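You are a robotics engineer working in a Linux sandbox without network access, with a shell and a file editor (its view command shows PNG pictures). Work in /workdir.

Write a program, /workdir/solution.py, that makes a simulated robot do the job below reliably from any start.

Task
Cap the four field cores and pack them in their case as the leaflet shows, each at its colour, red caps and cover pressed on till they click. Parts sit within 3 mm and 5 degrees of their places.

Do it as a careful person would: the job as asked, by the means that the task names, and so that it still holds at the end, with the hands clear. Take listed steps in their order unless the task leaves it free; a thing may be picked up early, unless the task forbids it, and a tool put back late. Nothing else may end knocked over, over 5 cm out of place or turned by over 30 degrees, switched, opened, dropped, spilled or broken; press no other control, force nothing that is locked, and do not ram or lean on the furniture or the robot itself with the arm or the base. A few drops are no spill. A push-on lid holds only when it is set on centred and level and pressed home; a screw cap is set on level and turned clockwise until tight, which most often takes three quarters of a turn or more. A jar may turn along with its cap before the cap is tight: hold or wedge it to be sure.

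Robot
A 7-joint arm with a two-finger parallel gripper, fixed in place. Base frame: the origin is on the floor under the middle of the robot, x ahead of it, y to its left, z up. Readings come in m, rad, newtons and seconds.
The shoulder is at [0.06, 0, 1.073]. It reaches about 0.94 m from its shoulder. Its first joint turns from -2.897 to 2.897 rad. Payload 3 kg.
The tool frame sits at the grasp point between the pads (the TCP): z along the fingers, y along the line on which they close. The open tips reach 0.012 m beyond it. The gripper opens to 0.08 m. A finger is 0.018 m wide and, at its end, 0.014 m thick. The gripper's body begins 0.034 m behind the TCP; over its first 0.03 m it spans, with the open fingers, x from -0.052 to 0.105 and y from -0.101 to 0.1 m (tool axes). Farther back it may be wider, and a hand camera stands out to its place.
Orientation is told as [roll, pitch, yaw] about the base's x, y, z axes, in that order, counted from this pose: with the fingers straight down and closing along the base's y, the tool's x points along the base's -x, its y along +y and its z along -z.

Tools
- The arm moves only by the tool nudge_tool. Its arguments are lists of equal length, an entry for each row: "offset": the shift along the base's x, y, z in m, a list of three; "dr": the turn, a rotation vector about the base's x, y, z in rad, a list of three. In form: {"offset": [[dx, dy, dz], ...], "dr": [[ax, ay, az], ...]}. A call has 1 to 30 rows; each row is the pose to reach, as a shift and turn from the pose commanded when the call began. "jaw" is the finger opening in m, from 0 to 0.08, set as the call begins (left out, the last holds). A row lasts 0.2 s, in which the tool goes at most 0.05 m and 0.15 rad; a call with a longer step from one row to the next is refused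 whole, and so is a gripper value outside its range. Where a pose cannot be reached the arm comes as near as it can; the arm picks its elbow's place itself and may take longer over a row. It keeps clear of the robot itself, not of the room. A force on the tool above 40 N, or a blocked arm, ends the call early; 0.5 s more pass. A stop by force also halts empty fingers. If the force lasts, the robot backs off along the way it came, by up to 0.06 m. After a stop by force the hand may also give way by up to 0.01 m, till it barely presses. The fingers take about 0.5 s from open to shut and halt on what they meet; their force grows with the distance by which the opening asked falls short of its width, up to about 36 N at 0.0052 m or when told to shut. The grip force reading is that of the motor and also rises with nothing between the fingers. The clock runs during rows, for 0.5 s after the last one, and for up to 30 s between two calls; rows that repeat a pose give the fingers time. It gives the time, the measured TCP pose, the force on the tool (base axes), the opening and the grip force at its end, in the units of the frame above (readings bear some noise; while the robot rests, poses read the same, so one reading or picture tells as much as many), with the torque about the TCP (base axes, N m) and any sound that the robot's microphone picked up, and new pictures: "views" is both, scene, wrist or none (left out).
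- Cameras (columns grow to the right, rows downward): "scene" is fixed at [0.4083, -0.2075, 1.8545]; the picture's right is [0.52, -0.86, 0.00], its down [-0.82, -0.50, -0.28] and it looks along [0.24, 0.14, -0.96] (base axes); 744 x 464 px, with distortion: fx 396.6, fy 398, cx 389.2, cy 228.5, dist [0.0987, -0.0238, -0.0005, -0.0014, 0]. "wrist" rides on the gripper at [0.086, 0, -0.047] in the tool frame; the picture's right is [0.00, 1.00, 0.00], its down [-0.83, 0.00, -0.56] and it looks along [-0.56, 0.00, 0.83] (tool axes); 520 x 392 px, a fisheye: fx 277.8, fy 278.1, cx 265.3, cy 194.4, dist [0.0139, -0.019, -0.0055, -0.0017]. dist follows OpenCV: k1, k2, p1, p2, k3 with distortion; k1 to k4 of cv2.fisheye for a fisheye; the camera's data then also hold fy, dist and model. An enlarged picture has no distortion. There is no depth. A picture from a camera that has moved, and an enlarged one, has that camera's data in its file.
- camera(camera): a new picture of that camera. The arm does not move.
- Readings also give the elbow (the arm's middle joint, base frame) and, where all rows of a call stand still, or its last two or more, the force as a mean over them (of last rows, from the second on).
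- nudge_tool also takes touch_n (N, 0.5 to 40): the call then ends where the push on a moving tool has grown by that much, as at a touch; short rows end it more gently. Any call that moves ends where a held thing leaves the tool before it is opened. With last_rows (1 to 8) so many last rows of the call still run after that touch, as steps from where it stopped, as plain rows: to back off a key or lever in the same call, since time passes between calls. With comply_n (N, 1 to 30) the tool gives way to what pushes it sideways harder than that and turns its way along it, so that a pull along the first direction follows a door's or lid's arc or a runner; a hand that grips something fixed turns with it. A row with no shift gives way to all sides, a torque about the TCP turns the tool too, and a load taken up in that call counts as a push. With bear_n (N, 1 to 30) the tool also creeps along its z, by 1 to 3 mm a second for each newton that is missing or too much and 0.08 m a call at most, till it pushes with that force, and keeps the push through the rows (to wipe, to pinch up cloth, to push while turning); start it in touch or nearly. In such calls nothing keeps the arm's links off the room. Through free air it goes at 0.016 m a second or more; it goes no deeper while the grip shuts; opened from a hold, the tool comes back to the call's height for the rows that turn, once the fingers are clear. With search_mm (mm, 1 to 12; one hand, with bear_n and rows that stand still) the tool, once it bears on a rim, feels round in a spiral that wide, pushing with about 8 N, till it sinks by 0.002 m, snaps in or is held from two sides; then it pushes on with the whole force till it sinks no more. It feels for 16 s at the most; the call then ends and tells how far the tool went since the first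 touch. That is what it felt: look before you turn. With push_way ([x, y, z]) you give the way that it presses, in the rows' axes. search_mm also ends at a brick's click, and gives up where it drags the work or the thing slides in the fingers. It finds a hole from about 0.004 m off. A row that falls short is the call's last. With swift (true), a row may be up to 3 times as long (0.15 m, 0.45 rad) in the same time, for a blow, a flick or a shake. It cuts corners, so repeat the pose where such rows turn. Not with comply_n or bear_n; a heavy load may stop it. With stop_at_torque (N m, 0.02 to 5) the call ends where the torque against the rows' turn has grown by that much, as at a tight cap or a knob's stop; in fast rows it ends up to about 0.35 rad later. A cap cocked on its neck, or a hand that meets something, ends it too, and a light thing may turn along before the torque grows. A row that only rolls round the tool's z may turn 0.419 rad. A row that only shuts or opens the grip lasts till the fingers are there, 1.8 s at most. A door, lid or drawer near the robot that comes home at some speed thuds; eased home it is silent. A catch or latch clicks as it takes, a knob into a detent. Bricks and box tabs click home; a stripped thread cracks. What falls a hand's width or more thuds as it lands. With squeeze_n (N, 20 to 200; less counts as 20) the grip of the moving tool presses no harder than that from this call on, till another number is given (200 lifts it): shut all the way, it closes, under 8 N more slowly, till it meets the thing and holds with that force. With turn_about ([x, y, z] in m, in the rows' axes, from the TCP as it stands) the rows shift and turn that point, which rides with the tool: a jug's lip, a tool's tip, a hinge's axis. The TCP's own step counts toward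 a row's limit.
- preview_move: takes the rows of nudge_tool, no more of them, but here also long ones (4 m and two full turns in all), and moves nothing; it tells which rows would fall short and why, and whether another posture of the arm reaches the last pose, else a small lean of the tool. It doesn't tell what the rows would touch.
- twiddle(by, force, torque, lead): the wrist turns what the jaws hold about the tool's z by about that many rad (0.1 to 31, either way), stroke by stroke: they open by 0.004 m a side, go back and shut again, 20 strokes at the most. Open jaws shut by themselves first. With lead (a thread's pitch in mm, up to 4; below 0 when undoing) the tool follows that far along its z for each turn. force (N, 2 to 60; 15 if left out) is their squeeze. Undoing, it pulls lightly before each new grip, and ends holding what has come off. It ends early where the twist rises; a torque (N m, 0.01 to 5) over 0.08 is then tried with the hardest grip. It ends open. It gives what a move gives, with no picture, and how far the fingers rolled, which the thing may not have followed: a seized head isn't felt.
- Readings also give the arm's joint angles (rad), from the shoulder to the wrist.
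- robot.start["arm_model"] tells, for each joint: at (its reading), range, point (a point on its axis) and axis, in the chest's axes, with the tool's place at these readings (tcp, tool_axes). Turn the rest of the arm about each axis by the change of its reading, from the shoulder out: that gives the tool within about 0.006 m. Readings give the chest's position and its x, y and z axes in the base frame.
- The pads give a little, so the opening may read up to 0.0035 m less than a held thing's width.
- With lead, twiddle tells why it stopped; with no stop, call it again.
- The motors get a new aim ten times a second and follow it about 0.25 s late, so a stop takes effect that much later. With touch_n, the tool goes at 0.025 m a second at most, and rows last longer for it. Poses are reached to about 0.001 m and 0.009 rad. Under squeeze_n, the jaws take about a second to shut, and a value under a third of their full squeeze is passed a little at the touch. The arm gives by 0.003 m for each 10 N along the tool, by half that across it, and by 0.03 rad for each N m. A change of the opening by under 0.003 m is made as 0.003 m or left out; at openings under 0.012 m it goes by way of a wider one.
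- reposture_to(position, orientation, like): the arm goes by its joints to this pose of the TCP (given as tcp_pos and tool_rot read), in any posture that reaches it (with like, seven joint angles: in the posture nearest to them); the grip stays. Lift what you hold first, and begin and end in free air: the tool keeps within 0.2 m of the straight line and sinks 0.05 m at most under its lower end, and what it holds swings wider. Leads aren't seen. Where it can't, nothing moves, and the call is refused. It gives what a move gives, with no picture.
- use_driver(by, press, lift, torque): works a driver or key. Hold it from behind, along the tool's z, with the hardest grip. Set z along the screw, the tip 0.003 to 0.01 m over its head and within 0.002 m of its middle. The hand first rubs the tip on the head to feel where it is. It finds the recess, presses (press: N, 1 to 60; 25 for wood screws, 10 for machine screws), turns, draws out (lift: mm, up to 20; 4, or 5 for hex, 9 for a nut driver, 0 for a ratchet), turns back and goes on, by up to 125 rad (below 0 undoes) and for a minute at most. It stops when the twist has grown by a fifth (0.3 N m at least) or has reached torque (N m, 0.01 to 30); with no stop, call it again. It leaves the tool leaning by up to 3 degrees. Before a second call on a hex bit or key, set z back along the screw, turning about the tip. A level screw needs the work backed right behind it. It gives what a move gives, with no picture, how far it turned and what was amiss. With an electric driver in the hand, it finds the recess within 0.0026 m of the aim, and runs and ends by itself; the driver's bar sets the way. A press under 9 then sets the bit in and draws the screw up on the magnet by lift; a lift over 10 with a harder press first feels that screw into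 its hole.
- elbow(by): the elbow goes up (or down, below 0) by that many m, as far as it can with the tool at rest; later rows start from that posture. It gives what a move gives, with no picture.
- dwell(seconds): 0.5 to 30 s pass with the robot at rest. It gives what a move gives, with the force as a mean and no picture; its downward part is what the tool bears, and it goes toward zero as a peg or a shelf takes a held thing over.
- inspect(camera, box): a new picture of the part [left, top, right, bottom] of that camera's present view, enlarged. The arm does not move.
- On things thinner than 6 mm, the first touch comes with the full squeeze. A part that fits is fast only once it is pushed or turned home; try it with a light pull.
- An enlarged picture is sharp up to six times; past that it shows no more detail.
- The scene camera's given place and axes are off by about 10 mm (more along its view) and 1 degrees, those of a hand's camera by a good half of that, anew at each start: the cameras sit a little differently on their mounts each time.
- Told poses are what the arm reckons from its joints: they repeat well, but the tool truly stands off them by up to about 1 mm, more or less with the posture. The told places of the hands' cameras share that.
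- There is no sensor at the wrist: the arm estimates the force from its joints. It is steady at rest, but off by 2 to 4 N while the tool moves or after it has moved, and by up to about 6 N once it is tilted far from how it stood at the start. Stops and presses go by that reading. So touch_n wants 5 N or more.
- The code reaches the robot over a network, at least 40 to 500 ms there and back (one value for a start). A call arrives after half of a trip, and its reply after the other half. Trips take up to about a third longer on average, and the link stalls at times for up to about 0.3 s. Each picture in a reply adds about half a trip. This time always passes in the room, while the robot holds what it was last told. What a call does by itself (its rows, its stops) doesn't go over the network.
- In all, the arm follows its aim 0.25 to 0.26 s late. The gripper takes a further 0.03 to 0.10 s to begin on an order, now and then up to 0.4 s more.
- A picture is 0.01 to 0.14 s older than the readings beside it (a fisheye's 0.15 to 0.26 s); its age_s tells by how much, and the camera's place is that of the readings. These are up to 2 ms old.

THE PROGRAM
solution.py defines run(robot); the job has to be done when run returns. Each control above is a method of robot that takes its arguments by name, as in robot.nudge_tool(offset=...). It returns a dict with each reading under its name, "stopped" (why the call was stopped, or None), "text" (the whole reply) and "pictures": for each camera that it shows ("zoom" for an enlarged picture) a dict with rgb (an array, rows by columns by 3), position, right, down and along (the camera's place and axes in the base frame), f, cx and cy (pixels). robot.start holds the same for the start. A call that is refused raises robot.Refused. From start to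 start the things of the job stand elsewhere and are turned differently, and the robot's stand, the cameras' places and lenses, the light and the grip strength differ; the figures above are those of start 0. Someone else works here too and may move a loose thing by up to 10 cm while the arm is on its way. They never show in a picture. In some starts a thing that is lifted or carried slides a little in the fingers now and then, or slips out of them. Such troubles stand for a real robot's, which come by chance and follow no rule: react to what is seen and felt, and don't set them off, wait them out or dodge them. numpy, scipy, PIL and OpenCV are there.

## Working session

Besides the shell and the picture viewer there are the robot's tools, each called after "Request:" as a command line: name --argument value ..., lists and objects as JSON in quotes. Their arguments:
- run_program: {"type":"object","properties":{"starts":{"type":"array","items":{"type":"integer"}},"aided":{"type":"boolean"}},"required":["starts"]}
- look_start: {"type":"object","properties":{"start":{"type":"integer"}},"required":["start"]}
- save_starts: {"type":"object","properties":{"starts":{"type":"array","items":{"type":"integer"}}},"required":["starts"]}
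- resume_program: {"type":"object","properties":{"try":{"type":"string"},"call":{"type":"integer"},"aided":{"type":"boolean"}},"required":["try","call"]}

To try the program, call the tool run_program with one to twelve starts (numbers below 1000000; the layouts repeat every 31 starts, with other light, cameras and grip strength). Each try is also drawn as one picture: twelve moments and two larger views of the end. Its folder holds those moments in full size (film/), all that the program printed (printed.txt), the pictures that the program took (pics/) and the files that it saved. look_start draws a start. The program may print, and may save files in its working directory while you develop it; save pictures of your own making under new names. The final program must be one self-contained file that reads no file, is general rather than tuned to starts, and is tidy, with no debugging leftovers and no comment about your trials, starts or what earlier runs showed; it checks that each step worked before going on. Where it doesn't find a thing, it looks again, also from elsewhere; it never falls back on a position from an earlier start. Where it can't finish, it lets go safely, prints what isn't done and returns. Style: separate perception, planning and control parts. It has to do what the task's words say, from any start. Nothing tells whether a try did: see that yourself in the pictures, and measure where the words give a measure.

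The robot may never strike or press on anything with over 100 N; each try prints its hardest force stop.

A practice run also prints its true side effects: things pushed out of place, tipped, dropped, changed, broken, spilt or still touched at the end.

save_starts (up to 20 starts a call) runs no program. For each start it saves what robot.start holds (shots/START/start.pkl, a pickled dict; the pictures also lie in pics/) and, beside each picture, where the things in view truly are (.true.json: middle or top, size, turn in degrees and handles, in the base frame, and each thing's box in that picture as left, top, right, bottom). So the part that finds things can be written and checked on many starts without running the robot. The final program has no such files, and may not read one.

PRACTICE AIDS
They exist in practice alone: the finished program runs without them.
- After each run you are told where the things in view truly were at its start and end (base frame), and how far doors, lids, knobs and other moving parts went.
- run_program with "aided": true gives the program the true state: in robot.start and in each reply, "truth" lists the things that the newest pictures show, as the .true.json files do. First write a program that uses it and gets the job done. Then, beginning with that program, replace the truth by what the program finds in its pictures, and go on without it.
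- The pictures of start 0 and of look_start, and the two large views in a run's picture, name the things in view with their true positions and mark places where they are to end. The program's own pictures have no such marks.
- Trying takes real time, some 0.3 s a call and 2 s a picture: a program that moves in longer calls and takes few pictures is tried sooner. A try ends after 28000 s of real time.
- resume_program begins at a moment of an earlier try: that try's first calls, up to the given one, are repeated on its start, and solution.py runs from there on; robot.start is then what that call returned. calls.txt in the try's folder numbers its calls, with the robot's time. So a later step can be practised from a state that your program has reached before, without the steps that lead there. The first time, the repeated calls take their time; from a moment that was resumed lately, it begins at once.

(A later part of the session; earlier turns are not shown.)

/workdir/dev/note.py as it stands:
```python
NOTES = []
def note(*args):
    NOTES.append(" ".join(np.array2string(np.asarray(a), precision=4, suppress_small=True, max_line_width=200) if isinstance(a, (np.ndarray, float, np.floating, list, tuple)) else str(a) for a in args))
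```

```bash
cd /workdir; cat build.sh; wc -l src/*; cat src/a_head.py src/b_view.py
```

```text
#!/bin/bash
cd /workdir
cat src/[a-y]_*.py | grep -v '#D$' | sed -e :a -e '/^\n*$/{$d;N;ba' -e '}' > final.py
cat src/[a-y]_*.py dev/note.py > sol.py
cat sol.py dev/tail.py > debug.py
  234 src/a_head.py
  355 src/b_view.py
   93 src/c_case.py
  303 src/d_parts.py
   55 src/g_stance.py
  228 src/h_plan.py
   84 src/m_arm.py
  324 src/p_job.py
 1676 total
"""Cap four field cores and pack them in their case.

The leaflet's order is kept: foot caps into the wells, each core into the foot cap at its
colour (label to the front), red caps pressed on, the cover pressed on.

Parts of this file: measures, perception, planning, control, and the job that joins them.
Lengths are in metres, angles in radians, forces in newtons.
"""
import functools
import itertools
from dataclasses import dataclass, field

import cv2
import numpy as np
from scipy.ndimage import maximum_filter
from scipy.optimize import least_squares, linear_sum_assignment
from scipy.signal import fftconvolve

# ======================================================================================
# Measures
# ======================================================================================

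# The case. Its frame: origin in the middle of the deck, x along the row, y to the back.
DECK_HEIGHT = 0.024
DECK_HALF = (0.157, 0.043)
BASE_X, BASE_Y, BASE_TOP = 0.1672, (-0.0654, 0.0535), -0.0078
WELLS = (np.arange(4) - 1.5) * 0.076
WELL_MOUTH, WELL_BORE, WELL_CHAMFER, WELL_DEPTH = 0.031, 0.03025, 0.0012, 0.008
TAG_HALF, TAG_Y = 0.0241, (-0.0641, -0.0509)

# The cover. Its frame: origin in the middle of the handle's bar, x along the bar.
BAR_HALF = (0.054, 0.008, 0.007)
LEG_HALF, LEG_X = (0.007, 0.008, 0.008), 0.047
HANDLE_BEVEL = 0.002
SHELL_HALF, SHELL_HEIGHT = (0.162, 0.048), 0.063
BAR_HEIGHT = 0.086

# The leaflet. Its frame: origin in the middle of its lower edge, y to the back.
LEAFLET_HALF_WIDTH, LEAFLET_TOP = 0.21, np.array([0, 0.135, 0.265])


@dataclass(frozen=True)
class Kind:
    """A sort of part. A round part's frame lies in its middle, z along its axis."""
    name: str
    radius: float       # half the width between the pads
    half: float         # from its frame down to its underside
    seat: float         # height of its underside over the deck, once in place
    rim: float          # height over the deck of the rim that it has to pass
    grip: float         # height of the TCP over its underside
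    squeeze: float
    snaps: bool = False


FOOT = Kind("foot cap", 0.0294, 0.008, -0.008, 0.0, 0.0185, 24)
CORE = Kind("core", 0.0265, 0.025, -0.005, 0.009, 0.038, 36)
CAP = Kind("red cap", 0.0294, 0.0063, 0.037, 0.045, 0.0145, 30, True)
COVER = Kind("cover", 0.008, BAR_HEIGHT, -0.008, 0.0, BAR_HEIGHT - 0.002, 36, True)
BELOW = {CORE: FOOT, CAP: CORE}
FOOT_BORE, FOOT_RIM = 0.0276, 0.0076
CORE_BORE, TEXT_HALF_ANGLE = 0.0249, 0.53
# The cores' bands against the grey of the deck, as logs of red, green and blue less their mean.
# A label has the colour of the white band.
BANDS = np.array([[0.7, 0.4, -1.1], [-0.1, 0.36, -0.26], [-0.4, -0.06, 0.46], [0.16, 0.04, -0.2]])
YELLOW, GREEN, BLUE, WHITE = range(4)
BEARINGS = np.radians(np.arange(0, 360, 2))

# The robot. Hand boxes are (lowest corner, highest corner) in the tool frame.
SHOULDER = np.array([0.06, 0.0, 1.073])
ARM_SPAN, WRIST_DROP, WRIST_OFFSET = 0.7194, 0.207, 0.088
ROLL_RANGE = (-1.9, 3.45)
JAW_OPEN, FINGER_TIP = 0.08, 0.012
CAMERA_AT, CAMERA_ALONG = np.array([0.086, 0, -0.047]), np.array([-0.56, 0, 0.83])
HAND_BOXES = (((-0.022, -0.103, -0.06), (0.022, 0.103, -0.034)),
              ((-0.032, -0.103, -0.16), (0.032, 0.103, -0.06)),
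              ((-0.052, -0.02, -0.09), (-0.02, 0.02, -0.038)),
              ((0.02, -0.018, -0.1), (0.108, 0.018, -0.04)),
              ((-0.06, -0.06, -0.3), (0.06, 0.06, -0.11)))
DOWN = np.diag([-1.0, 1.0, -1.0])
X, Y, Z = np.eye(3)


def finger_boxes(jaw):
    """The boxes that hold the two fingers at an opening."""
    steps = ((0.0, 0.014, -0.008, FINGER_TIP), (0.004, 0.02, -0.018, -0.008),
             (0.006, 0.027, -0.034, -0.018))
    return [((-0.0095, min(s * (jaw / 2 + a), s * (jaw / 2 + b)), z0),
             (0.0095, max(s * (jaw / 2 + a), s * (jaw / 2 + b)), z1))
            for s in (-1, 1) for a, b, z0, z1 in steps]


class Setback(Exception):
    """A step did not work; it may work at another try."""


class Stuck(Exception):
    """The job cannot go on."""


# ======================================================================================
# Geometry
# ======================================================================================

def unit(v):
    return v / (np.linalg.norm(v, axis=-1, keepdims=True) + 1e-12)


def wrap(angle):
    return (angle + np.pi) % (2 * np.pi) - np.pi


def heading(angle):
    return np.stack([np.cos(angle), np.sin(angle), np.zeros_like(angle, float)], -1)


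def turn(vector):
    """The rotation matrices of rotation vectors."""
    vector = np.asarray(vector, float)
    angle = np.linalg.norm(vector, axis=-1)[..., None, None]
    k = np.cross(np.eye(3), unit(vector)[..., None, :])
    return np.eye(3) + np.sin(angle) * k + (1 - np.cos(angle)) * k @ k


def turn_vector(matrix):
    return cv2.Rodrigues(np.ascontiguousarray(matrix))[0].ravel()


def swing(a, b):
    """The rotation vector of the shortest turn from direction a to direction b."""
    axis = np.cross(a, b)
    if np.linalg.norm(axis) < 1e-9:
        return np.zeros(3) if a @ b > 0 else np.pi * unit(np.cross(a, X if abs(a[0]) < 0.9 else Y))
    return unit(axis) * np.arctan2(np.linalg.norm(axis), a @ b)


def grid(*axes):
    return np.stack(np.meshgrid(*axes, indexing="ij"), -1).reshape(-1, len(axes))


def spread(limit, step):
    """Values from -limit to limit, zero among them."""
    n = int(round(limit / step))
    return np.arange(-n, n + 1) * step


@dataclass
class Pose:
    """A place and axes (as columns); both may hold a stack of poses."""
    p: np.ndarray
    axes: np.ndarray = field(default_factory=lambda: np.eye(3))

    @staticmethod
    def level(p, yaw):
        return Pose(np.asarray(p, float), turn(np.multiply.outer(yaw, Z)))

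    def __matmul__(self, other):
        return Pose(self.p + (self.axes @ other.p[..., None])[..., 0], self.axes @ other.axes)

    def __getitem__(self, i):
        return Pose(self.p[i], self.axes[i])

    def inverse(self):
        return Pose(-self.p @ self.axes, self.axes.T)

    def out(self, points):
        """Points of this frame, told in the outer frame."""
        points = np.asarray(points, float)
        origin = self.p[..., None, :] if self.p.ndim > 1 else self.p
        return points @ np.swapaxes(self.axes, -1, -2) + origin

    def into(self, points):
        return (points - self.p) @ self.axes

    def moved(self, step):
        """This pose shifted and turned along its own axes by (x, y, z, rx, ry, rz)."""
        return self @ Pose(step[..., :3], turn(step[..., 3:]))

    @property
    def yaw(self):
        return np.arctan2(self.axes[1, 0], self.axes[0, 0])

    @property
    def tilt(self):
        return np.arccos(np.clip(self.axes[2, 2], -1, 1))


def box_points(low, high, step):
    """Points on the faces of a box."""
    points = grid(*[np.linspace(a, b, int(np.ceil((b - a) / step)) + 1) for a, b in zip(low, high)])
    return points[(np.isclose(points, low) | np.isclose(points, high)).any(1)]


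@dataclass
class Body:
    """A box, or a cylinder along its z, given by its half sizes."""
    pose: Pose
    half: tuple
    round: bool = False
    clear: bool = False     # whether the camera sees through it

    def distance(self, points):
        q = abs(self.pose.into(points))
        if self.round:
            q = np.stack([np.hypot(q[..., 0], q[..., 1]), q[..., 2]], -1) - self.half[1:]
        else:
            q = q - self.half
        return np.linalg.norm(np.maximum(q, 0), axis=-1) + np.minimum(q.max(-1), 0)

    def skin(self, step=0.02):
        """Points on its surface."""
        if not self.round:
            return self.pose.out(box_points(np.negative(self.half), self.half, step))
        ring = self.half[0] * heading(np.linspace(0, 2 * np.pi, 24, endpoint=False))
        return self.pose.out(np.concatenate([ring + z * self.half[2] * Z for z in (-1, 0, 1)]))

    def may_hide(self, point, eye):
        """False if a plane parts this body from both the point and the eye."""
        distance = self.distance(point)
        away = unit(self.distance(point + 1e-4 * np.eye(3)) - distance)
        return distance + away @ (eye - point) < 0.03


def box(pose, low, high, clear=False):
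    return Body(pose @ Pose(np.add(low, high) / 2), tuple(np.subtract(high, low) / 2), clear=clear)


def bodies_of(kind, pose):
    if kind is not COVER:
        return [Body(pose, (kind.radius, kind.radius, kind.half), True)]
    roof = SHELL_HEIGHT - BAR_HEIGHT
    return [box(pose, (-SHELL_HALF[0], -SHELL_HALF[1], -BAR_HEIGHT), (*SHELL_HALF, roof), clear=True),
            box(pose, (-BAR_HALF[0], -BAR_HALF[1], roof), BAR_HALF)]


# ======================================================================================
# Perception: pictures, and fitting a shape's edges to them
# ======================================================================================

class View:
    """One picture with its camera. The mount is the error of the camera's told pose."""

    def __init__(self, picture, mount):
        self.rgb = picture["rgb"]
        self.size = np.array(self.rgb.shape[1::-1])
        u, _, vt = np.linalg.svd(np.column_stack([picture[k] for k in ("right", "down", "along")]))
        self.told = Pose(np.array(picture["position"], float), u @ vt)
        self.focal = np.array([picture["f"], picture.get("fy", picture["f"])])
        self.centre = np.array([picture["cx"], picture["cy"]])
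        self.model, self.dist = picture.get("model"), picture.get("dist")
        self.smooth = cv2.GaussianBlur(self.rgb.astype(np.float32), (0, 0), 0.8)
        self.clear = np.zeros(self.rgb.shape[:2], np.uint8)
        self.clear[3:-3, 3:-3] = 1
        if self.model == "fisheye":
            rows, columns = np.indices(self.clear.shape)
            self.clear[np.hypot(columns - self.centre[0], rows - self.centre[1]) > 1.08 * self.focal[0]] = 0
        self.layers = {}
        self.set_mount(mount)

    def set_mount(self, mount):
        self.camera = self.told.moved(mount)

    def project(self, points):
        q = self.camera.into(points)
        if self.model == "fisheye":
            r = np.hypot(q[..., 0], q[..., 1]) + 1e-12
            angle = np.minimum(np.arctan2(r, q[..., 2]), 1.3)
            bent = angle * np.polyval([*self.dist[3::-1], 1], angle ** 2)
            xy = q[..., :2] * (bent / r)[..., None]
        else:
            xy = np.clip(q[..., :2] / np.maximum(q[..., 2:], 1e-4), -2, 2)
            if self.model:
                k1, k2, _, _, k3 = self.dist
                xy = xy * np.polyval([k3, k2, k1, 1], np.minimum((xy ** 2).sum(-1), 2))[..., None]
        return xy * self.focal + self.centre

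    def layer(self, name):
        """The picture in one of the terms in which edges are looked for; all stay above zero."""
        if name not in self.layers:
            red, green, blue = np.moveaxis(self.smooth, 2, 0)
            self.layers[name] = {"light": lambda: (red + green + blue) / 3 + 25,
                                 "blue": lambda: blue + 25,
                                 "unred": lambda: 200 * (green + 6) / (red + green + 12),
                                 "colour": lambda: self.smooth + 25}[name]()
        return self.layers[name]

    @staticmethod
    def read(image, pixels, how=cv2.INTER_LINEAR):
        flat = pixels.reshape(-1, 2).astype(np.float32)
        maps = np.pad(flat, ((0, 1024 - len(flat) % 1024), (0, 0))).reshape(-1, 1024, 2)
        values = cv2.remap(image, maps, None, how).reshape(-1, *image.shape[2:])[:len(flat)]
        return values.reshape(pixels.shape[:-1] + image.shape[2:])

    def shows(self, pixels, mask=None):
        return self.read(self.clear if mask is None else mask, pixels, cv2.INTER_NEAREST) > 0

    def without(self, bodies):
        """The mask of clear pixels, less those that the bodies cover."""
        mask = self.clear.copy()
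        for body in bodies:
            points = body.skin()
            ahead = points[self.camera.into(points)[:, 2] > 0.005]
            if len(ahead) > 2:
                hull = cv2.convexHull(np.round(self.project(ahead)).astype(np.int32))
                cv2.fillConvexPoly(mask, hull, 0)
                cv2.polylines(mask, [hull], True, 0, 7)
        return mask

    def hiders(self, bodies, point):
        return [body for body in bodies if body.may_hide(point, self.camera.p)]

    def pixel_size(self, point):
        return np.linalg.norm(point - self.camera.p, axis=-1) / self.focal[0]


@dataclass
class Edges:
    """Points on a shape's edges in its own frame. The layer grows along `outward`; on the
    layer "colour" it may change either way."""
    layer: str
    points: np.ndarray
    along: np.ndarray
    outward: np.ndarray
    valid: np.ndarray


def join(parts):
    """One set of edges for each layer."""
    joined = []
    for layer in dict.fromkeys(e.layer for e in parts):
        same = [e for e in parts if e.layer == layer]
        joined.append(Edges(layer, *[np.concatenate([getattr(e, k) for e in same], -2)
                                     for k in ("points", "along", "outward")],
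                            np.concatenate([e.valid for e in same], -1)))
    return joined


def edges(layer, eye, points, along, outward, valid=True):
    """Edges with all arrays brought to one shape, for one eye or a stack of eyes."""
    arrays = np.broadcast_arrays(points, along, outward, eye[..., None, :])[:3]
    return Edges(layer, *arrays, np.broadcast_to(valid, arrays[0].shape[:-1]))


def stretch(a, b, count):
    """Points evenly between two ends, and their direction."""
    a, b = np.asarray(a, float), np.asarray(b, float)
    return a + (np.arange(count)[:, None] + 1) / (count + 1) * (b - a), unit(b - a)


def rectangle(xs, ys, z, counts):
    """The sides of a level rectangle: points, direction, outward."""
    for y, outward in zip(ys, (-Y, Y)):
        yield *stretch((xs[0], y, z), (xs[1], y, z), counts[0]), outward
    for x, outward in zip(xs, (-X, X)):
        yield *stretch((x, ys[0], z), (x, ys[1], z), counts[1]), outward


def case_shape(eye):
    parts = [edges("light", eye, p, t, -n) for p, t, n in
             rectangle((-DECK_HALF[0], DECK_HALF[0]), (-DECK_HALF[1], DECK_HALF[1]), 0, (48, 16))]
    ring = heading(np.linspace(0, 2 * np.pi, 40, endpoint=False))
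    for x in WELLS:
        facing = (ring * unit((eye[..., None, :] - x * X - WELL_MOUTH * ring) * (X + Y))).sum(-1)
        along = np.cross(Z, ring)
        parts.append(edges("light", eye, x * X + WELL_MOUTH * ring, along, ring, facing > 0.3))
        parts.append(edges("light", eye, x * X + WELL_BORE * ring - WELL_CHAMFER * Z, along, ring,
                           facing < -0.3))
        for p, t, n in rectangle((x - TAG_HALF, x + TAG_HALF), TAG_Y, BASE_TOP, (8, 4)):
            over_deck = p[:, 1] - BASE_TOP * (eye[..., 1:2] - p[:, 1]) / (eye[..., 2:] - BASE_TOP)
            parts.append(edges("light", eye, p, t, -n, over_deck < -DECK_HALF[1] - 0.002))
    return join(parts)


def round_shape(kind, sunk=0.0):
    """The outline of a round part as an eye sees it, less the depth by which it is sunk in its
    seat; for a core also the rim round its soil."""
    layer = {FOOT: "light", CAP: "unred", CORE: "colour"}[kind]
    steps = np.linspace(-1, 1, 42)[1:-1]

    def shape(eye):
        bearing = np.arctan2(eye[..., 1:2], eye[..., :1])
        away = np.hypot(eye[..., :1], eye[..., 1:2])
        graze = np.arccos(np.minimum(kind.radius / (away + 1e-9), 1))
        parts = []
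        for end, height in ((1, kind.half), (-1, sunk - kind.half)):
            face_seen = end * (eye[..., 2:] - height) > 0
            ring = heading(np.where(face_seen, bearing + np.pi + steps * (np.pi - graze),
                                    bearing + steps * graze))
            outward = np.where(face_seen[..., None], ring, unit(ring + end * Z))
            parts.append(edges(layer, eye, kind.radius * ring + height * Z,
                               np.cross(Z, ring), outward, face_seen | (graze > 0.5)))
            side = heading(bearing + end * graze)
            heights, _ = stretch((sunk - kind.half) * Z, kind.half * Z, int(kind.half / 0.002))
            parts.append(edges(layer, eye, kind.radius * side + heights, Z, side, graze > 0.5))
        if kind is CORE:
            ring = heading(np.linspace(0, 2 * np.pi, 100, endpoint=False))
            parts[0].valid = np.zeros_like(parts[0].valid)
            parts.append(edges("blue", eye, CORE_BORE * ring + kind.half * Z, np.cross(Z, ring), ring,
                               eye[..., 2:] > kind.half + 0.1 * away))
        return join(parts)

    return shape


def rim_shape(eye):
    """The rim of a foot cap, which shows also against a dark well: the inner edge of its near
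    half and the outer edge of its far half."""
    ring = heading(np.linspace(0, 2 * np.pi, 120, endpoint=False))
    near = (ring * (eye[..., None, :] - FOOT.radius * ring)).sum(-1) > 0
    radius = np.where(near, FOOT_BORE, FOOT.radius)[..., None]
    return [edges("light", eye, radius * ring + FOOT_RIM * Z, np.cross(Z, ring), ring)]


def crosses_box(points, eye, centre, half):
    """Whether the lines through an eye and points pass through a box."""
    ray = eye - points
    ray = np.where(abs(ray) < 1e-9, 1e-9, ray)
    a, b = (centre - half - points) / ray, (centre + half - points) / ray
    return np.minimum(a, b).max(-1) < np.maximum(a, b).min(-1)


def handle_shape(eye):
    """The outline of the cover's handle: a bar on two legs, all with rounded edges."""
    leg_z = -BAR_HALF[2] - LEG_HALF[2]
    boxes = [(np.zeros(3), np.array(BAR_HALF))]
    boxes += [(np.array([x, 0, leg_z]), np.array(LEG_HALF)) for x in (-LEG_X, LEG_X)]
    parts, eyes = [], eye[..., None, :]
    for centre, half in boxes:
        inner = half - HANDLE_BEVEL
        for k, s1, s2 in itertools.product(range(3), (-1, 1), (-1, 1)):
            along, n1, n2 = np.eye(3)[k], s1 * np.eye(3)[k - 1], s2 * np.eye(3)[k - 2]
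            middle = centre + (n1 + n2) * inner
            points, _ = stretch(middle - along * inner, middle + along * inner,
                                30 if inner[k] > 0.02 else 5)
            outward = unit(np.cross(along, eyes - points))
            outward = outward * np.sign(outward @ (n1 + n2))[..., None]
            valid = (outward @ n1 > -0.02) & (outward @ n2 > -0.02)
            points = points + HANDLE_BEVEL * outward
            for other, other_half in boxes:
                if other is not centre:
                    valid = valid & ~crosses_box(points + 0.001 * outward, eyes, other, other_half)
            parts.append(edges("light", eye, points, along, outward, valid))
    return join(parts)


def leaflet_shape(eye):
    """The lower edge of the leaflet and the lower part of its sides."""
    side, up = LEAFLET_HALF_WIDTH * X, 0.6 * LEAFLET_TOP
    return join([edges("blue", eye, *stretch(s * side, s * side + up, 20), -s * X) for s in (-1, 1)]
                + [edges("blue", eye, *stretch(-side, side, 30), unit(up))])


def shape_of(kind):
    return handle_shape if kind is COVER else round_shape(kind)


def close_shape(kind, seated):
    """The edges by which a part is measured from close by, in the hand or in its seat."""
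    if kind is CORE and seated:
        return round_shape(CORE, CORE.rim - CORE.seat)
    return rim_shape if kind is FOOT else shape_of(kind)


def edge_normals(view, points, along, outward):
    """Where edge points lie in a picture, and the outward direction there."""
    pixels = view.project(points)
    normals = unit(view.project(points + 1e-4 * along) - pixels)[..., ::-1] * (1, -1)
    side = ((view.project(points + 1e-4 * outward) - pixels) * normals).sum(-1, keepdims=True)
    return pixels, normals * np.sign(side)


def contrast(views, shape, poses, gap, thin=1, full=0.4):
    """For each of a stack of poses, how clearly the pictures show the shape's edges, to within
    a gap: 0 for not at all, 1 for all over."""
    total, count = np.zeros(len(poses.p)), np.zeros(len(poses.p))
    for view, start in itertools.product(views, range(0, len(poses.p), 1000)):
        some = slice(start, start + 1000)
        batch = poses[some]
        eye = ((view.camera.p - batch.p)[:, None] @ batch.axes)[:, 0]
        for e in shape(eye):
            used = np.flatnonzero(e.valid.any(0))[::thin]
            if not len(used):
                continue
            points, across = e.points[:, used], gap * e.outward[:, used]
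            inner, outer = (view.project(batch.out(points + s * across)) for s in (-1, 1))
            inside, outside = (view.read(view.layer(e.layer), x) for x in (inner, outer))
            step = 2 * (outside - inside) / (outside + inside + 1)
            if e.layer == "colour":
                step = abs(step).max(-1)
            seen = e.valid[:, used] & view.shows(inner) & view.shows(outer)
            total[some] += (np.clip(step / full, -1, 1) * seen).sum(1)
            count[some] += seen.sum(1)
    return total / np.maximum(count, max(0.6 * count.max(), 1))


def find_edges(view, shape, pose, reach, mask):
    """Search across each edge point for the edge in the picture. Gives the points, their pull
    (pixels for each metre of shift), the edge's offset in pixels and whether there was one."""
    found = []
    span = max(2.0, reach / view.pixel_size(pose.p))
    offsets = spread(span + 1, 0.5)
    for e in shape(pose.into(view.camera.p)):
        points = pose.out(e.points[e.valid])
        pixels, normals = edge_normals(view, points, e.along[e.valid] @ pose.axes.T,
                                       e.outward[e.valid] @ pose.axes.T)
        seen = view.shows(pixels + 2 * normals, mask) & view.shows(pixels - 2 * normals, mask)
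        if not seen.any():
            continue
        points, pixels, normals = points[seen], pixels[seen], normals[seen]
        line = pixels[:, None] + offsets[:, None] * normals[:, None]
        profile = view.read(view.layer(e.layer), line)
        slope = (profile[:, 2:] - profile[:, :-2]) / (profile.mean(1, keepdims=True) + 1)
        if e.layer == "colour":
            slope = np.linalg.norm(slope, axis=-1) / 2
        slope = slope * view.shows(line[:, 1:-1], mask)
        a, b, c = slope[:, :-2], slope[:, 1:-1], slope[:, 2:]
        merit = b * ((b >= a) & (b >= c)) * np.exp(-0.5 * (offsets[2:-2] / span) ** 2)
        k, i = merit.argmax(1), np.arange(len(points))
        a, b, c = a[i, k], b[i, k], c[i, k]
        offset = offsets[2:-2][k] + 0.25 * (a - c) / np.minimum(a - 2 * b + c, -1e-6)
        pull = np.stack([((view.project(points + 1e-5 * d) - pixels) * normals).sum(1) / 1e-5
                         for d in np.eye(3)], 1)
        found.append((points, pull, offset, (merit[i, k] > 0) & (b > 0.02)))
    return [np.concatenate(x) for x in zip(*found)] if found else None


@dataclass
class Fit:
    pose: Pose
    support: float      # share of the edge points in view that lie on an edge
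    count: int          # edge points in view
    mount: np.ndarray


def fit_edges(views, shape, pose, leeway, reaches, hidden=(), mount=None, prior=None):
    """Move a shape till its edges lie on those in the pictures. The leeway tells how far each
    of its six freedoms may be off the prior (by default the first pose); a reach is how far a
    round searches. Blur may swell the shape. With a mount, the camera's mount is fitted too."""
    prior = prior or pose
    masks = [view.without(hidden) for view in views]
    stiffness = 1 / (np.array([*leeway, 0.3, *[0.01] * 3, *[0.02] * 3]) + 1e-7) ** 2
    n = 7 if mount is None else 13
    support, count = 0.0, 0
    for reach in reaches:
        rows, offsets, near, count = [], [], [], 0
        for view, mask in zip(views, masks):
            found = find_edges(view, shape, pose, reach, mask)
            if found is None:
                continue
            count += len(found[0])
            points, pull, offset = (x[found[3]] for x in found[:3])
            camera = view.camera
            rows.append(np.hstack([
                pull @ pose.axes, np.cross(points - pose.p, pull) @ pose.axes, np.ones((len(pull), 1)),
                -pull @ camera.axes, -np.cross(points - camera.p, pull) @ camera.axes]))
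            offsets.append(offset)
            near.append(np.full(len(offset), max(0.8, 0.0005 / view.pixel_size(pose.p))))
        if sum(map(len, offsets)) < 12:
            return Fit(pose, 0.0, count, mount)
        rows, offsets = np.vstack(rows)[:, :n], np.concatenate(offsets)
        off = prior.inverse() @ pose
        off = np.concatenate([off.p, turn_vector(off.axes), [0], np.zeros(6) if mount is None else mount])
        step = np.zeros(n)
        for _ in range(10):
            miss = offsets - rows @ step
            weight = 1 / (1 + (miss / max(0.6, 2 * np.median(abs(miss)))) ** 2) ** 2
            step = np.linalg.solve(rows.T @ (rows * weight[:, None]) + np.diag(stiffness[:n]),
                                   rows.T @ (weight * offsets) - (stiffness * off)[:n])
        support = (abs(offsets - rows @ step) < np.concatenate(near)).sum() / count
        pose = pose.moved(step[:6])
        if mount is not None:
            mount = mount + step[7:]
            for view in views:
                view.set_mount(mount)
    return Fit(pose, support, count, mount)


def fit_near(view, shape, pose, limits, step, leeway, hidden=()):
    """Find a shape within limits (along its own x, y, z) of a pose."""
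    poses = pose.moved(grid(*[spread(limit, step) for limit in limits], [0], [0], [0]))
    first = poses[contrast([view], shape, poses, 0.7 * step, thin=2).argmax()]
    return fit_edges([view], shape, first, leeway, np.geomspace(1.5 * step, 0.0015, 5), hidden)


def share_in_view(view, shape, pose, hidden):
    """The share of a shape's outline that a picture could show."""
    points = np.concatenate([e.points[e.valid] for e in shape(pose.into(view.camera.p))])
    return view.shows(view.project(pose.out(points)), view.without(hidden)).mean()
```

```bash
cd /workdir; cat src/c_case.py src/d_parts.py
```

```text
# ======================================================================================
# Perception: the case
# ======================================================================================

def case_template(step):
    """How bright and how grey the case is, seen from above."""
    x, y = np.meshgrid(spread(0.18, step), spread(0.078, step))
    bright, grey = np.full(x.shape, 0.5), np.zeros(x.shape)
    base = (abs(x) < BASE_X) & (y > BASE_Y[0]) & (y < BASE_Y[1])
    bright[base], grey[base] = -0.3, 0.5
    bright[(abs(x) < DECK_HALF[0]) & (abs(y) < DECK_HALF[1])] = 0.4
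    for well in WELLS:
        bright[np.hypot(x - well, y) < WELL_MOUTH] = -0.1
        bright[(abs(x - well) < TAG_HALF) & (y > TAG_Y[0]) & (y < TAG_Y[1])] = 0.4
    return cv2.GaussianBlur(np.dstack([bright, grey]).astype(np.float32), (0, 0), 0.8)


def find_case(view, heights=np.arange(0.67, 0.87, 0.03), stacks=lambda case: ()):
    """The case's pose from one picture, or None. Its deck lies near one of the heights, and
    the stacks in it hide some of it."""
    step, count = 0.005, 110
    template = case_template(step)
    red, _, blue = np.moveaxis(view.smooth + 4, 2, 0)
    image = np.dstack([np.log(view.smooth.max(2) + 25), np.clip(np.log(blue / red), -0.8, 0.3)])
    offsets = np.stack(np.meshgrid(*[spread(count * step, step)] * 2), -1) @ np.eye(2, 3)
    dither = (0.05 * (np.indices(offsets.shape[:2]).sum(0) % 2)).astype(np.float32)
    sight = view.camera.axes[:, 2]
    guesses = []
    for height in heights:
        middle = view.camera.p + sight * (height - view.camera.p[2]) / sight[2]
        pixels = view.project(middle + offsets)
        plan, seen = view.read(image, pixels), view.shows(pixels)
        plan[~seen] = plan[seen].mean(0)
        best = (-np.inf, None)
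        for yaw in np.radians(np.arange(0, 360, 5)):
            warp = cv2.getRotationMatrix2D((count, count), np.degrees(yaw), 1)
            turned = cv2.warpAffine(plan, warp, plan.shape[:2], borderMode=cv2.BORDER_REPLICATE)
            match = sum(cv2.matchTemplate(turned[..., c] + dither, template[..., c].copy(),
                                          cv2.TM_CCOEFF_NORMED) for c in (0, 1))
            _, score, _, at = cv2.minMaxLoc(match)
            if score > best[0]:
                xy = (np.add(at, np.array(template.shape[1::-1]) // 2) - count) * step
                best = (score, Pose.level(Pose.level(middle, yaw).out([*xy, 0]), yaw))
        guesses.append(best)
    fits = [fit_edges([view], case_shape, pose, (0.02, 0.02, 0.03, 0.01, 0.01, 0.1),
                      (0.008, 0.006, 0.004, 0.003, 0.002, 0.002), stacks(pose))
            for _, pose in sorted(guesses, key=lambda g: -g[0])[:3]]
    best = max(fits, key=lambda f: f.support * min(f.count, 300))
    return Pose.level(best.pose.p, best.pose.yaw) if best.support > 0.6 and best.count > (150 if stacks(best.pose) else 250) else None


def calibrate(views, case):
    """The case's pose and the camera's mount, from pictures of the case from several sides."""
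    fits = [fit_near(view, case_shape, case, (0.025,) * 3, 0.005, (0.03,) * 6) for view in views]
    good = [(view, fit) for view, fit in zip(views, fits) if fit.support > 0.6 and fit.count > 150]
    if len(good) < 4:
        raise Setback("the case shows in too few pictures")
    marks = grid((-0.1, 0.1), (-0.04, 0.04), [0])

    def misses(x):
        seen = [view.told.moved(x[:6]) @ view.camera.inverse() @ fit.pose for view, fit in good]
        true = Pose.level(case.p + x[6:9], case.yaw + x[9])
        return np.concatenate([(pose.out(marks) - true.out(marks)).ravel() for pose in seen] + [0.05 * x])

    x = least_squares(misses, np.zeros(10), loss="soft_l1", f_scale=0.002).x
    for view in views:
        view.set_mount(x[:6])
    fit = fit_edges(views, case_shape, Pose.level(case.p + x[6:9], case.yaw + x[9]),
                    (0.02, 0.02, 0.02, 0, 0, 0.05), (0.004, 0.003, 0.002, 0.002, 0.0015), mount=x[:6])
    a_well_off = fit.pose.moved(grid(np.diff(WELLS)[0] * spread(1, 1), *[[0]] * 5))
    if fit.support < 0.65 or contrast(views, case_shape, a_well_off, 0.002).argmax() != 1:
        raise Setback("the pictures of the case disagree")
    return fit


def chroma(colours):
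    """Colours with their brightness taken out."""
    logs = np.log(colours + 8)
    return logs - logs.mean(-1, keepdims=True)


def read_case(views, case):
    """The chroma of the deck, which is grey, and the colour of the tag at each well."""
    def chroma_at(points):
        pixels = [view.project(case.out(points)) for view in views]
        return chroma(np.median(np.concatenate(
            [view.read(view.smooth, at)[view.shows(at)] for view, at in zip(views, pixels)]), 0))

    grey = chroma_at(grid(spread(0.14, 0.01), (-0.037, 0.037), [0]))
    tags = np.array([chroma_at(grid(x + spread(0.016, 0.004), [np.mean(TAG_Y)], [BASE_TOP])) for x in WELLS])
    return grey, linear_sum_assignment((((tags - grey)[:, None] - BANDS) ** 2).sum(2))[1]


# ======================================================================================
# Perception: the loose things
# ======================================================================================

def plan_view(view, layer, height, step, limit):
    """A picture laid onto a level plane: the plane's points, the layer there and what shows."""
    middle = view.camera.p + 0.1 * view.camera.axes[:, 2]
    points = np.stack(np.meshgrid(*[spread(limit, step)] * 2), -1) @ np.eye(2, 3) + [*middle[:2], height]
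    pixels = view.project(points)
    return points, view.read(view.layer(layer), pixels), view.shows(pixels).astype(np.float32)


def darker_within(plan, seen, inner, *outers):
    """At each place, by how much an inner patch is darker than the darkest of some outer ones."""
    means, enough = [], True
    for patch in (inner, *outers):
        kernel = (patch / patch.sum()).astype(np.float32)
        total, share = fftconvolve(np.stack([plan * seen, seen]), kernel[None], "same", axes=(1, 2))
        means.append(np.maximum(total / np.maximum(share, 0.1), 1))
        enough = enough & (share > 0.6)
    return np.log(np.min(means[1:], 0) / means[0]) * enough


def peaks(score, least, apart, most):
    """The places of the highest peaks of a score."""
    at = np.argwhere((score == maximum_filter(score, apart)) & (score > least))
    return [tuple(i) for i in at[np.argsort(-score[tuple(at.T)])[:most]]]


def guess_round(view, kind, floor):
    """Places on a level floor where the upper face of a round part may show."""
    layer, radius = {FOOT: ("light", FOOT.radius), CAP: ("unred", CAP.radius), CORE: ("blue", CORE_BORE)}[kind]
    points, plan, seen = plan_view(view, layer, floor + 2 * kind.half, 0.004, 0.5)
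    r = np.hypot(*np.meshgrid(*[spread(0.04, 0.004)] * 2)) - radius
    score = darker_within(plan, seen, (r < -0.002) & (r > -0.014), (r > 0.001) & (r < 0.008))
    return [Pose(points[at] - kind.half * Z) for at in peaks(score, 0.17, 9, 30)]


def guess_cover(view, floor):
    """Poses over a level floor in which the bar of the cover's handle may show."""
    points, plan, seen = plan_view(view, "light", floor + BAR_HEIGHT, 0.003, 0.36)
    xy = np.stack(np.meshgrid(*[spread(0.069, 0.003)] * 2), -1) @ np.eye(2, 3)
    yaws, scores = np.radians(np.arange(0, 180, 6)), []
    for yaw in yaws:
        u, v, _ = np.moveaxis(abs(xy @ turn(yaw * Z)), -1, 0)
        scores.append(darker_within(plan, seen, (u < 0.05) & (v < 0.006),
                                    (u < 0.036) & (v > 0.013) & (v < 0.022),
                                    (u > 0.059) & (u < 0.068) & (v < 0.008)))
    best = np.argmax(scores, 0)
    return [Pose.level(points[at], yaws[best[at]]) for at in peaks(np.max(scores, 0), 0.25, 11, 5)]


def face_fits(view, kind, pose, grey):
    """Whether a round part's upper face has its sort's look: black, red or speckled soil."""
    points = grid(spread(0.016, 0.002), spread(0.016, 0.002), [kind.half])
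    pixels = view.project(pose.out(points[np.hypot(*points.T[:2]) < 0.016]))
    colours = view.read(view.smooth, pixels)[view.shows(pixels)]
    if len(colours) < 30:
        return False
    red, green, _ = chroma(np.median(colours, 0)) - grey
    light = np.log(colours.sum(1) + 42)
    speckle = np.median(abs(light - np.median(light)))
    note("face", kind.name, pose.p, red - green, speckle) #D
    return {FOOT: abs(red - green) < 0.2, CAP: red - green > 0.5,
            CORE: 0.06 < red - green < 0.7 and speckle > 0.025}[kind]


def coarseness(view, point):
    """How much of a level face at a point one pixel spans."""
    return view.pixel_size(point) / max(unit(view.camera.p - point)[2], 0.01)


def confirm(view, kind, pose, bodies, grey):
    """The exact pose of an upright part that is near a guessed pose, or None."""
    shape, hidden = shape_of(kind), view.hiders(bodies, pose.p)
    if coarseness(view, pose.p) > 0.003 or share_in_view(view, shape, pose, hidden) < 0.6:
        return None
    leeway = (0.01, 0.01, 0, 0, 0, 0.1 if kind is COVER else 0)
    fit = fit_near(view, shape, pose, (0.008, 0.008, 0), 0.002, leeway, hidden)
    clear = contrast([view], shape, fit.pose.moved(np.zeros((1, 6))), 0.002)[0]
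    note("confirm", kind.name, fit.pose.p, fit.support, clear) #D
    if fit.support < (0.5 if kind is CORE else 0.7) or clear < 0.55:
        return None
    return fit.pose if kind is COVER or face_fits(view, kind, fit.pose, grey) else None


def fit_leaflet(view, pose):
    fit = fit_edges([view], leaflet_shape, pose, (0.02, 0.02, 0, 0, 0, 0.1), (0.012, 0.008, 0.005, 0.003))
    note("leaflet", fit.pose.p, fit.pose.yaw, fit.support, fit.count) #D
    return fit.pose if fit.support > 0.6 and fit.count > 35 else None


def find_leaflet(view, case):
    """The pose of the leaflet, which stands somewhere behind the case, or None."""
    poses = case.moved(grid(spread(0.24, 0.012), 0.26 + spread(0.156, 0.012), [-DECK_HEIGHT],
                            [0], [0], spread(0.45, 0.05)))
    return fit_leaflet(view, poses[contrast([view], leaflet_shape, poses, 0.008, thin=2).argmax()])


class Side:
    """What the pictures have shown of a core's side, in one column for each bearing."""
    HEIGHTS = np.linspace(-0.011, 0.01, 15)

    def __init__(self):
        self.colours = np.zeros((len(self.HEIGHTS), len(BEARINGS), 3))
        self.grain = np.full(len(BEARINGS), np.inf)

    def add(self, view, middle, hidden):
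        points = middle + CORE.radius * heading(BEARINGS)
        facing = (unit(view.camera.p - points) * heading(BEARINGS)).sum(1)
        grain = view.pixel_size(points) / np.maximum(facing, 1e-3)
        pixels = view.project(points + self.HEIGHTS[:, None, None] * Z)
        better = (facing > 0.3) & (grain < np.minimum(self.grain, 0.004))
        better &= view.shows(pixels, view.without(hidden)).all(0)
        self.colours[:, better] = view.read(view.smooth, pixels)[:, better]
        self.grain[better] = grain[better]

    def band(self, grey):
        """The colour of the band, or None while too little of it has shown."""
        columns = chroma(np.median(self.colours, 0))[np.isfinite(self.grain)] - grey
        votes = np.bincount(np.linalg.norm(columns[:, None] - BANDS, axis=2).argmin(1), minlength=len(BANDS))
        if votes[:WHITE].max() >= 12:
            return int(votes[:WHITE].argmax())
        return WHITE if votes[WHITE] > 55 else None

    def label(self):
        """The likeliest bearing of the label, and whether that is sure."""
        seen, value = self.grain < 0.003, self.colours.max(2) + 10
        ink = np.clip((1 - value.min(0) / value.max(0) - 0.14) / 0.2, 0, 1)
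        within = abs(wrap(BEARINGS[:, None] - BEARINGS)) < TEXT_HALF_ANGLE
        cost = (abs(ink - within) * seen).sum(1)
        likely = cost < cost.min() + 1.5
        near = np.cos(np.minimum(1.5 * abs(wrap(BEARINGS[:, None] - BEARINGS)), np.pi / 2))
        group = likely * (near[(likely * (near @ likely)).argmax()] > 0.3)
        bearing = np.angle(group @ np.exp(1j * BEARINGS))
        inked = (ink * seen) @ (abs(wrap(BEARINGS - bearing)) < TEXT_HALF_ANGLE)
        return bearing, bool(inked > 17 and (abs(wrap(BEARINGS[likely] - bearing)) < 0.08).all())


@dataclass(eq=False)
class Part:
    kind: Kind
    pose: Pose
    grain: float = np.inf       # how coarse the picture was that gave the pose
    misses: int = 0             # pictures in a row that should have shown it and did not
    side: Side = field(default_factory=Side)

    def bodies(self):
        return bodies_of(self.kind, self.pose)


class Scene:
    """What is known of the table, kept up to date with every picture."""

    def __init__(self, case, grey, tags):
        self.case, self.grey, self.tags = case, grey, tags
        self.table = case.p[2] - DECK_HEIGHT
        self.leaflet = None
        self.case_lost = False
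        self.loose = []
        self.seated = []            # their poses are told in the case's frame
        self.ground = [case.p]      # points that are known to lie over the table

    def seat(self, kind, well, yaw=0.0):
        """Where a part belongs; the yaw counts from the case's."""
        return self.case @ Pose.level([0 if kind is COVER else WELLS[well], 0, kind.seat + kind.half], yaw)

    def fixed_bodies(self):
        bodies = [box(self.case, (-BASE_X, BASE_Y[0], -DECK_HEIGHT), (BASE_X, BASE_Y[1], BASE_TOP)),
                  box(self.case, (-DECK_HALF[0], -DECK_HALF[1], BASE_TOP), (*DECK_HALF, 0))]
        if self.leaflet:
            sheet = self.leaflet @ Pose(np.zeros(3), turn(swing(Z, unit(LEAFLET_TOP))))
            bodies.append(box(sheet, (-LEAFLET_HALF_WIDTH, 0, 0),
                              (LEAFLET_HALF_WIDTH, 0.04, np.linalg.norm(LEAFLET_TOP))))
        return bodies + self.stacks()

    def stacks(self, case=None):
        return [body for part in self.seated for body in bodies_of(part.kind, (case or self.case) @ part.pose)]

    def bodies(self, *but):
        return self.fixed_bodies() + self.loose_bodies(*but)

    def loose_bodies(self, *but):
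        return [body for part in self.loose if part not in but for body in part.bodies()]

    def of_kind(self, kind):
        return [part for part in self.loose if part.kind is kind]

    def wanted(self, kind):
        return (1 if kind is COVER else len(WELLS)) - sum(part.kind is kind for part in self.seated)

    def follow_case(self, view, held=(), least_shift=0.0):
        """Keep up with the case, which is loose. Gives its pose as this picture has it, which takes
        out the arm's error at this spot; None if the picture does not show it there."""
        hidden = [body for body in (*self.stacks(), *self.loose_bodies(), *held) if not body.clear]
        fit = fit_edges([view], case_shape, self.case, (0.004, 0.004, 0.001, 0, 0, 0.02),
                        (0.005, 0.003, 0.002, 0.001), hidden)
        note("case", self.case.into(fit.pose.p), wrap(fit.pose.yaw - self.case.yaw), fit.support, fit.count) #D
        if fit.count > 60:
            self.case_lost = fit.support < 0.35
        if fit.count < 30 or fit.support < 0.6:
            return None
        if np.linalg.norm((fit.pose.p - self.case.p)[:2]) >= least_shift:
            self.case = Pose.level([*fit.pose.p[:2], self.case.p[2]], fit.pose.yaw)
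        return fit.pose

    def sight_seat(self, view, kind, well, yaw, held):
        """A part's seat as this picture has it: on the part below, else in the case. None if
        the picture shows neither."""
        case = self.follow_case(view, held)
        seen = (case or self.case) @ self.case.inverse()
        seat = seen @ self.seat(kind, well, yaw)
        if kind in BELOW:
            place = seen @ self.seat(BELOW[kind], well)
            others = [body for body in self.stacks() if np.linalg.norm((body.pose.p - place.p)[:2]) > 0.03]
            below = measure_seated(view, BELOW[kind], place, view.hiders(others, place.p) + held, level=True)
            if below and np.linalg.norm(below.p - place.p) < 0.004:
                return Pose(seat.p + below.p - place.p, seat.axes)
        return case and seat

    def update(self, view):
        self.follow_case(view, least_shift=0.003)
        if not self.leaflet or (share_in_view(view, leaflet_shape, self.leaflet, ()) > 0.6
                                and not fit_leaflet(view, self.leaflet)):
            self.leaflet = find_leaflet(view, self.case) or self.leaflet
        bodies = self.fixed_bodies()
        for kind in (COVER, CORE, CAP, FOOT):
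            if self.wanted(kind):
                self.merge(view, kind, self.detect(view, kind, bodies))
                bodies += [body for part in self.of_kind(kind) if not part.misses for body in part.bodies()]

    def detect(self, view, kind, bodies):
        """The poses of the parts of one sort that a picture shows standing on the table."""
        def confirmed(guesses):
            free = [pose for pose in guesses
                    if min(body.distance(pose.p) for body in bodies) > kind.radius - 0.012]
            return [pose for pose in (confirm(view, kind, pose, bodies, self.grey) for pose in free) if pose]

        if kind is not COVER:
            return confirmed(guess_round(view, kind, self.table))
        return (confirmed([part.pose for part in self.of_kind(COVER)])
                or confirmed(guess_cover(view, self.table))[:1])

    def merge(self, view, kind, poses):
        """Match what a picture shows with what is known; a part that has moved counts as new."""
        seen = []
        for pose in poses:
            near = [part for part in self.of_kind(kind) if np.linalg.norm(part.pose.p - pose.p) < 0.012]
            part = near[0] if near else Part(kind, pose)
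            grain = coarseness(view, pose.p)
            if grain < 1.3 * part.grain or np.linalg.norm(part.pose.p - pose.p) > 4 * grain:
                part.pose, part.grain = pose, grain
            part.misses = 0
            self.loose = [other for other in self.loose if np.linalg.norm(other.pose.p - pose.p) > 0.045]
            self.loose.append(part)
            self.ground.append(pose.p)
            seen.append((part, pose))
        for part, pose in seen if kind is CORE else ():
            part.side.add(view, pose.p, view.hiders(self.bodies(part), pose.p))
        for part in self.of_kind(kind):
            if all(part is not other for other, _ in seen) and coarseness(view, part.pose.p) < 0.002:
                hidden = view.hiders(self.bodies(part), part.pose.p)
                part.misses += share_in_view(view, shape_of(kind), part.pose, hidden) > 0.85
        for part in sorted(self.of_kind(kind), key=lambda p: (p.misses, p.grain))[self.wanted(kind):]:
            if part.misses:
                self.loose.remove(part)


def measure_loose(view, part, hidden):
    """The pose of a part that the fingers are about to take, or None if it has gone."""
    leeway = (0.01, 0.01, 0, 0, 0, 0.1 * (part.kind is COVER))
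    fit = fit_edges([view], shape_of(part.kind), part.pose, leeway, (0.005, 0.003, 0.002, 0.002), hidden)
    note("loose", part.kind.name, fit.pose.p - part.pose.p, fit.support, fit.count) #D
    return fit.pose if fit.support > 0.45 and np.linalg.norm(fit.pose.p - part.pose.p) < 0.005 else None


def measure_held(view, kind, pose, hand):
    """The pose of a held part, which may have slid or swung between the pads, or None."""
    shape = close_shape(kind, False)
    if kind is not COVER:
        twist = Pose.level(np.zeros(3), (pose.inverse() @ hand @ Pose(np.zeros(3), DOWN)).yaw)
    else:
        twist = Pose(np.zeros(3))
    start, leeway = pose @ twist, (0.01, 0.001, 0.01, 0.01, 0.1, 0.005 * (kind is COVER))
    fit = fit_edges([view], shape, start, leeway, (0.003, 0.002, 0.0015, 0.001))
    if fit.support < 0.75:
        slides = start.moved(grid(spread(0.016, 0.002), [0], spread(0.016, 0.002), [0], spread(0.4, 0.08), [0]))
        first = slides[contrast([view], shape, slides, 0.0015, thin=2).argmax()]
        wide = fit_edges([view], shape, first, leeway, (0.003, 0.002, 0.0015, 0.001))
        note("wide", (start.inverse() @ wide.pose).p, wide.pose.tilt, wide.support, wide.count) #D
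        fit = wide if wide.support > fit.support + 0.15 else fit
    note("held", kind.name, (start.inverse() @ fit.pose).p, fit.pose.tilt, fit.support, fit.count) #D
    return fit.pose @ twist.inverse() if fit.support > 0.55 else None


def measure_seated(view, kind, seat, hidden=(), level=False):
    """The pose of a part that lies at or on its seat, or None."""
    leeway = np.array([0.002, 0.002, 0.001, 0.02, 0.02, 0.02 * (kind is COVER)]) * (1, 1, *[not level] * 4)
    fit = fit_edges([view], close_shape(kind, True), seat, leeway, (0.003, 0.002, 0.0015, 0.001), hidden)
    note("below" if level else "seated", kind.name, seat.into(fit.pose.p), fit.pose.tilt, fit.support, fit.count) #D
    return fit.pose if fit.support > 0.55 and fit.count > 20 else None
```

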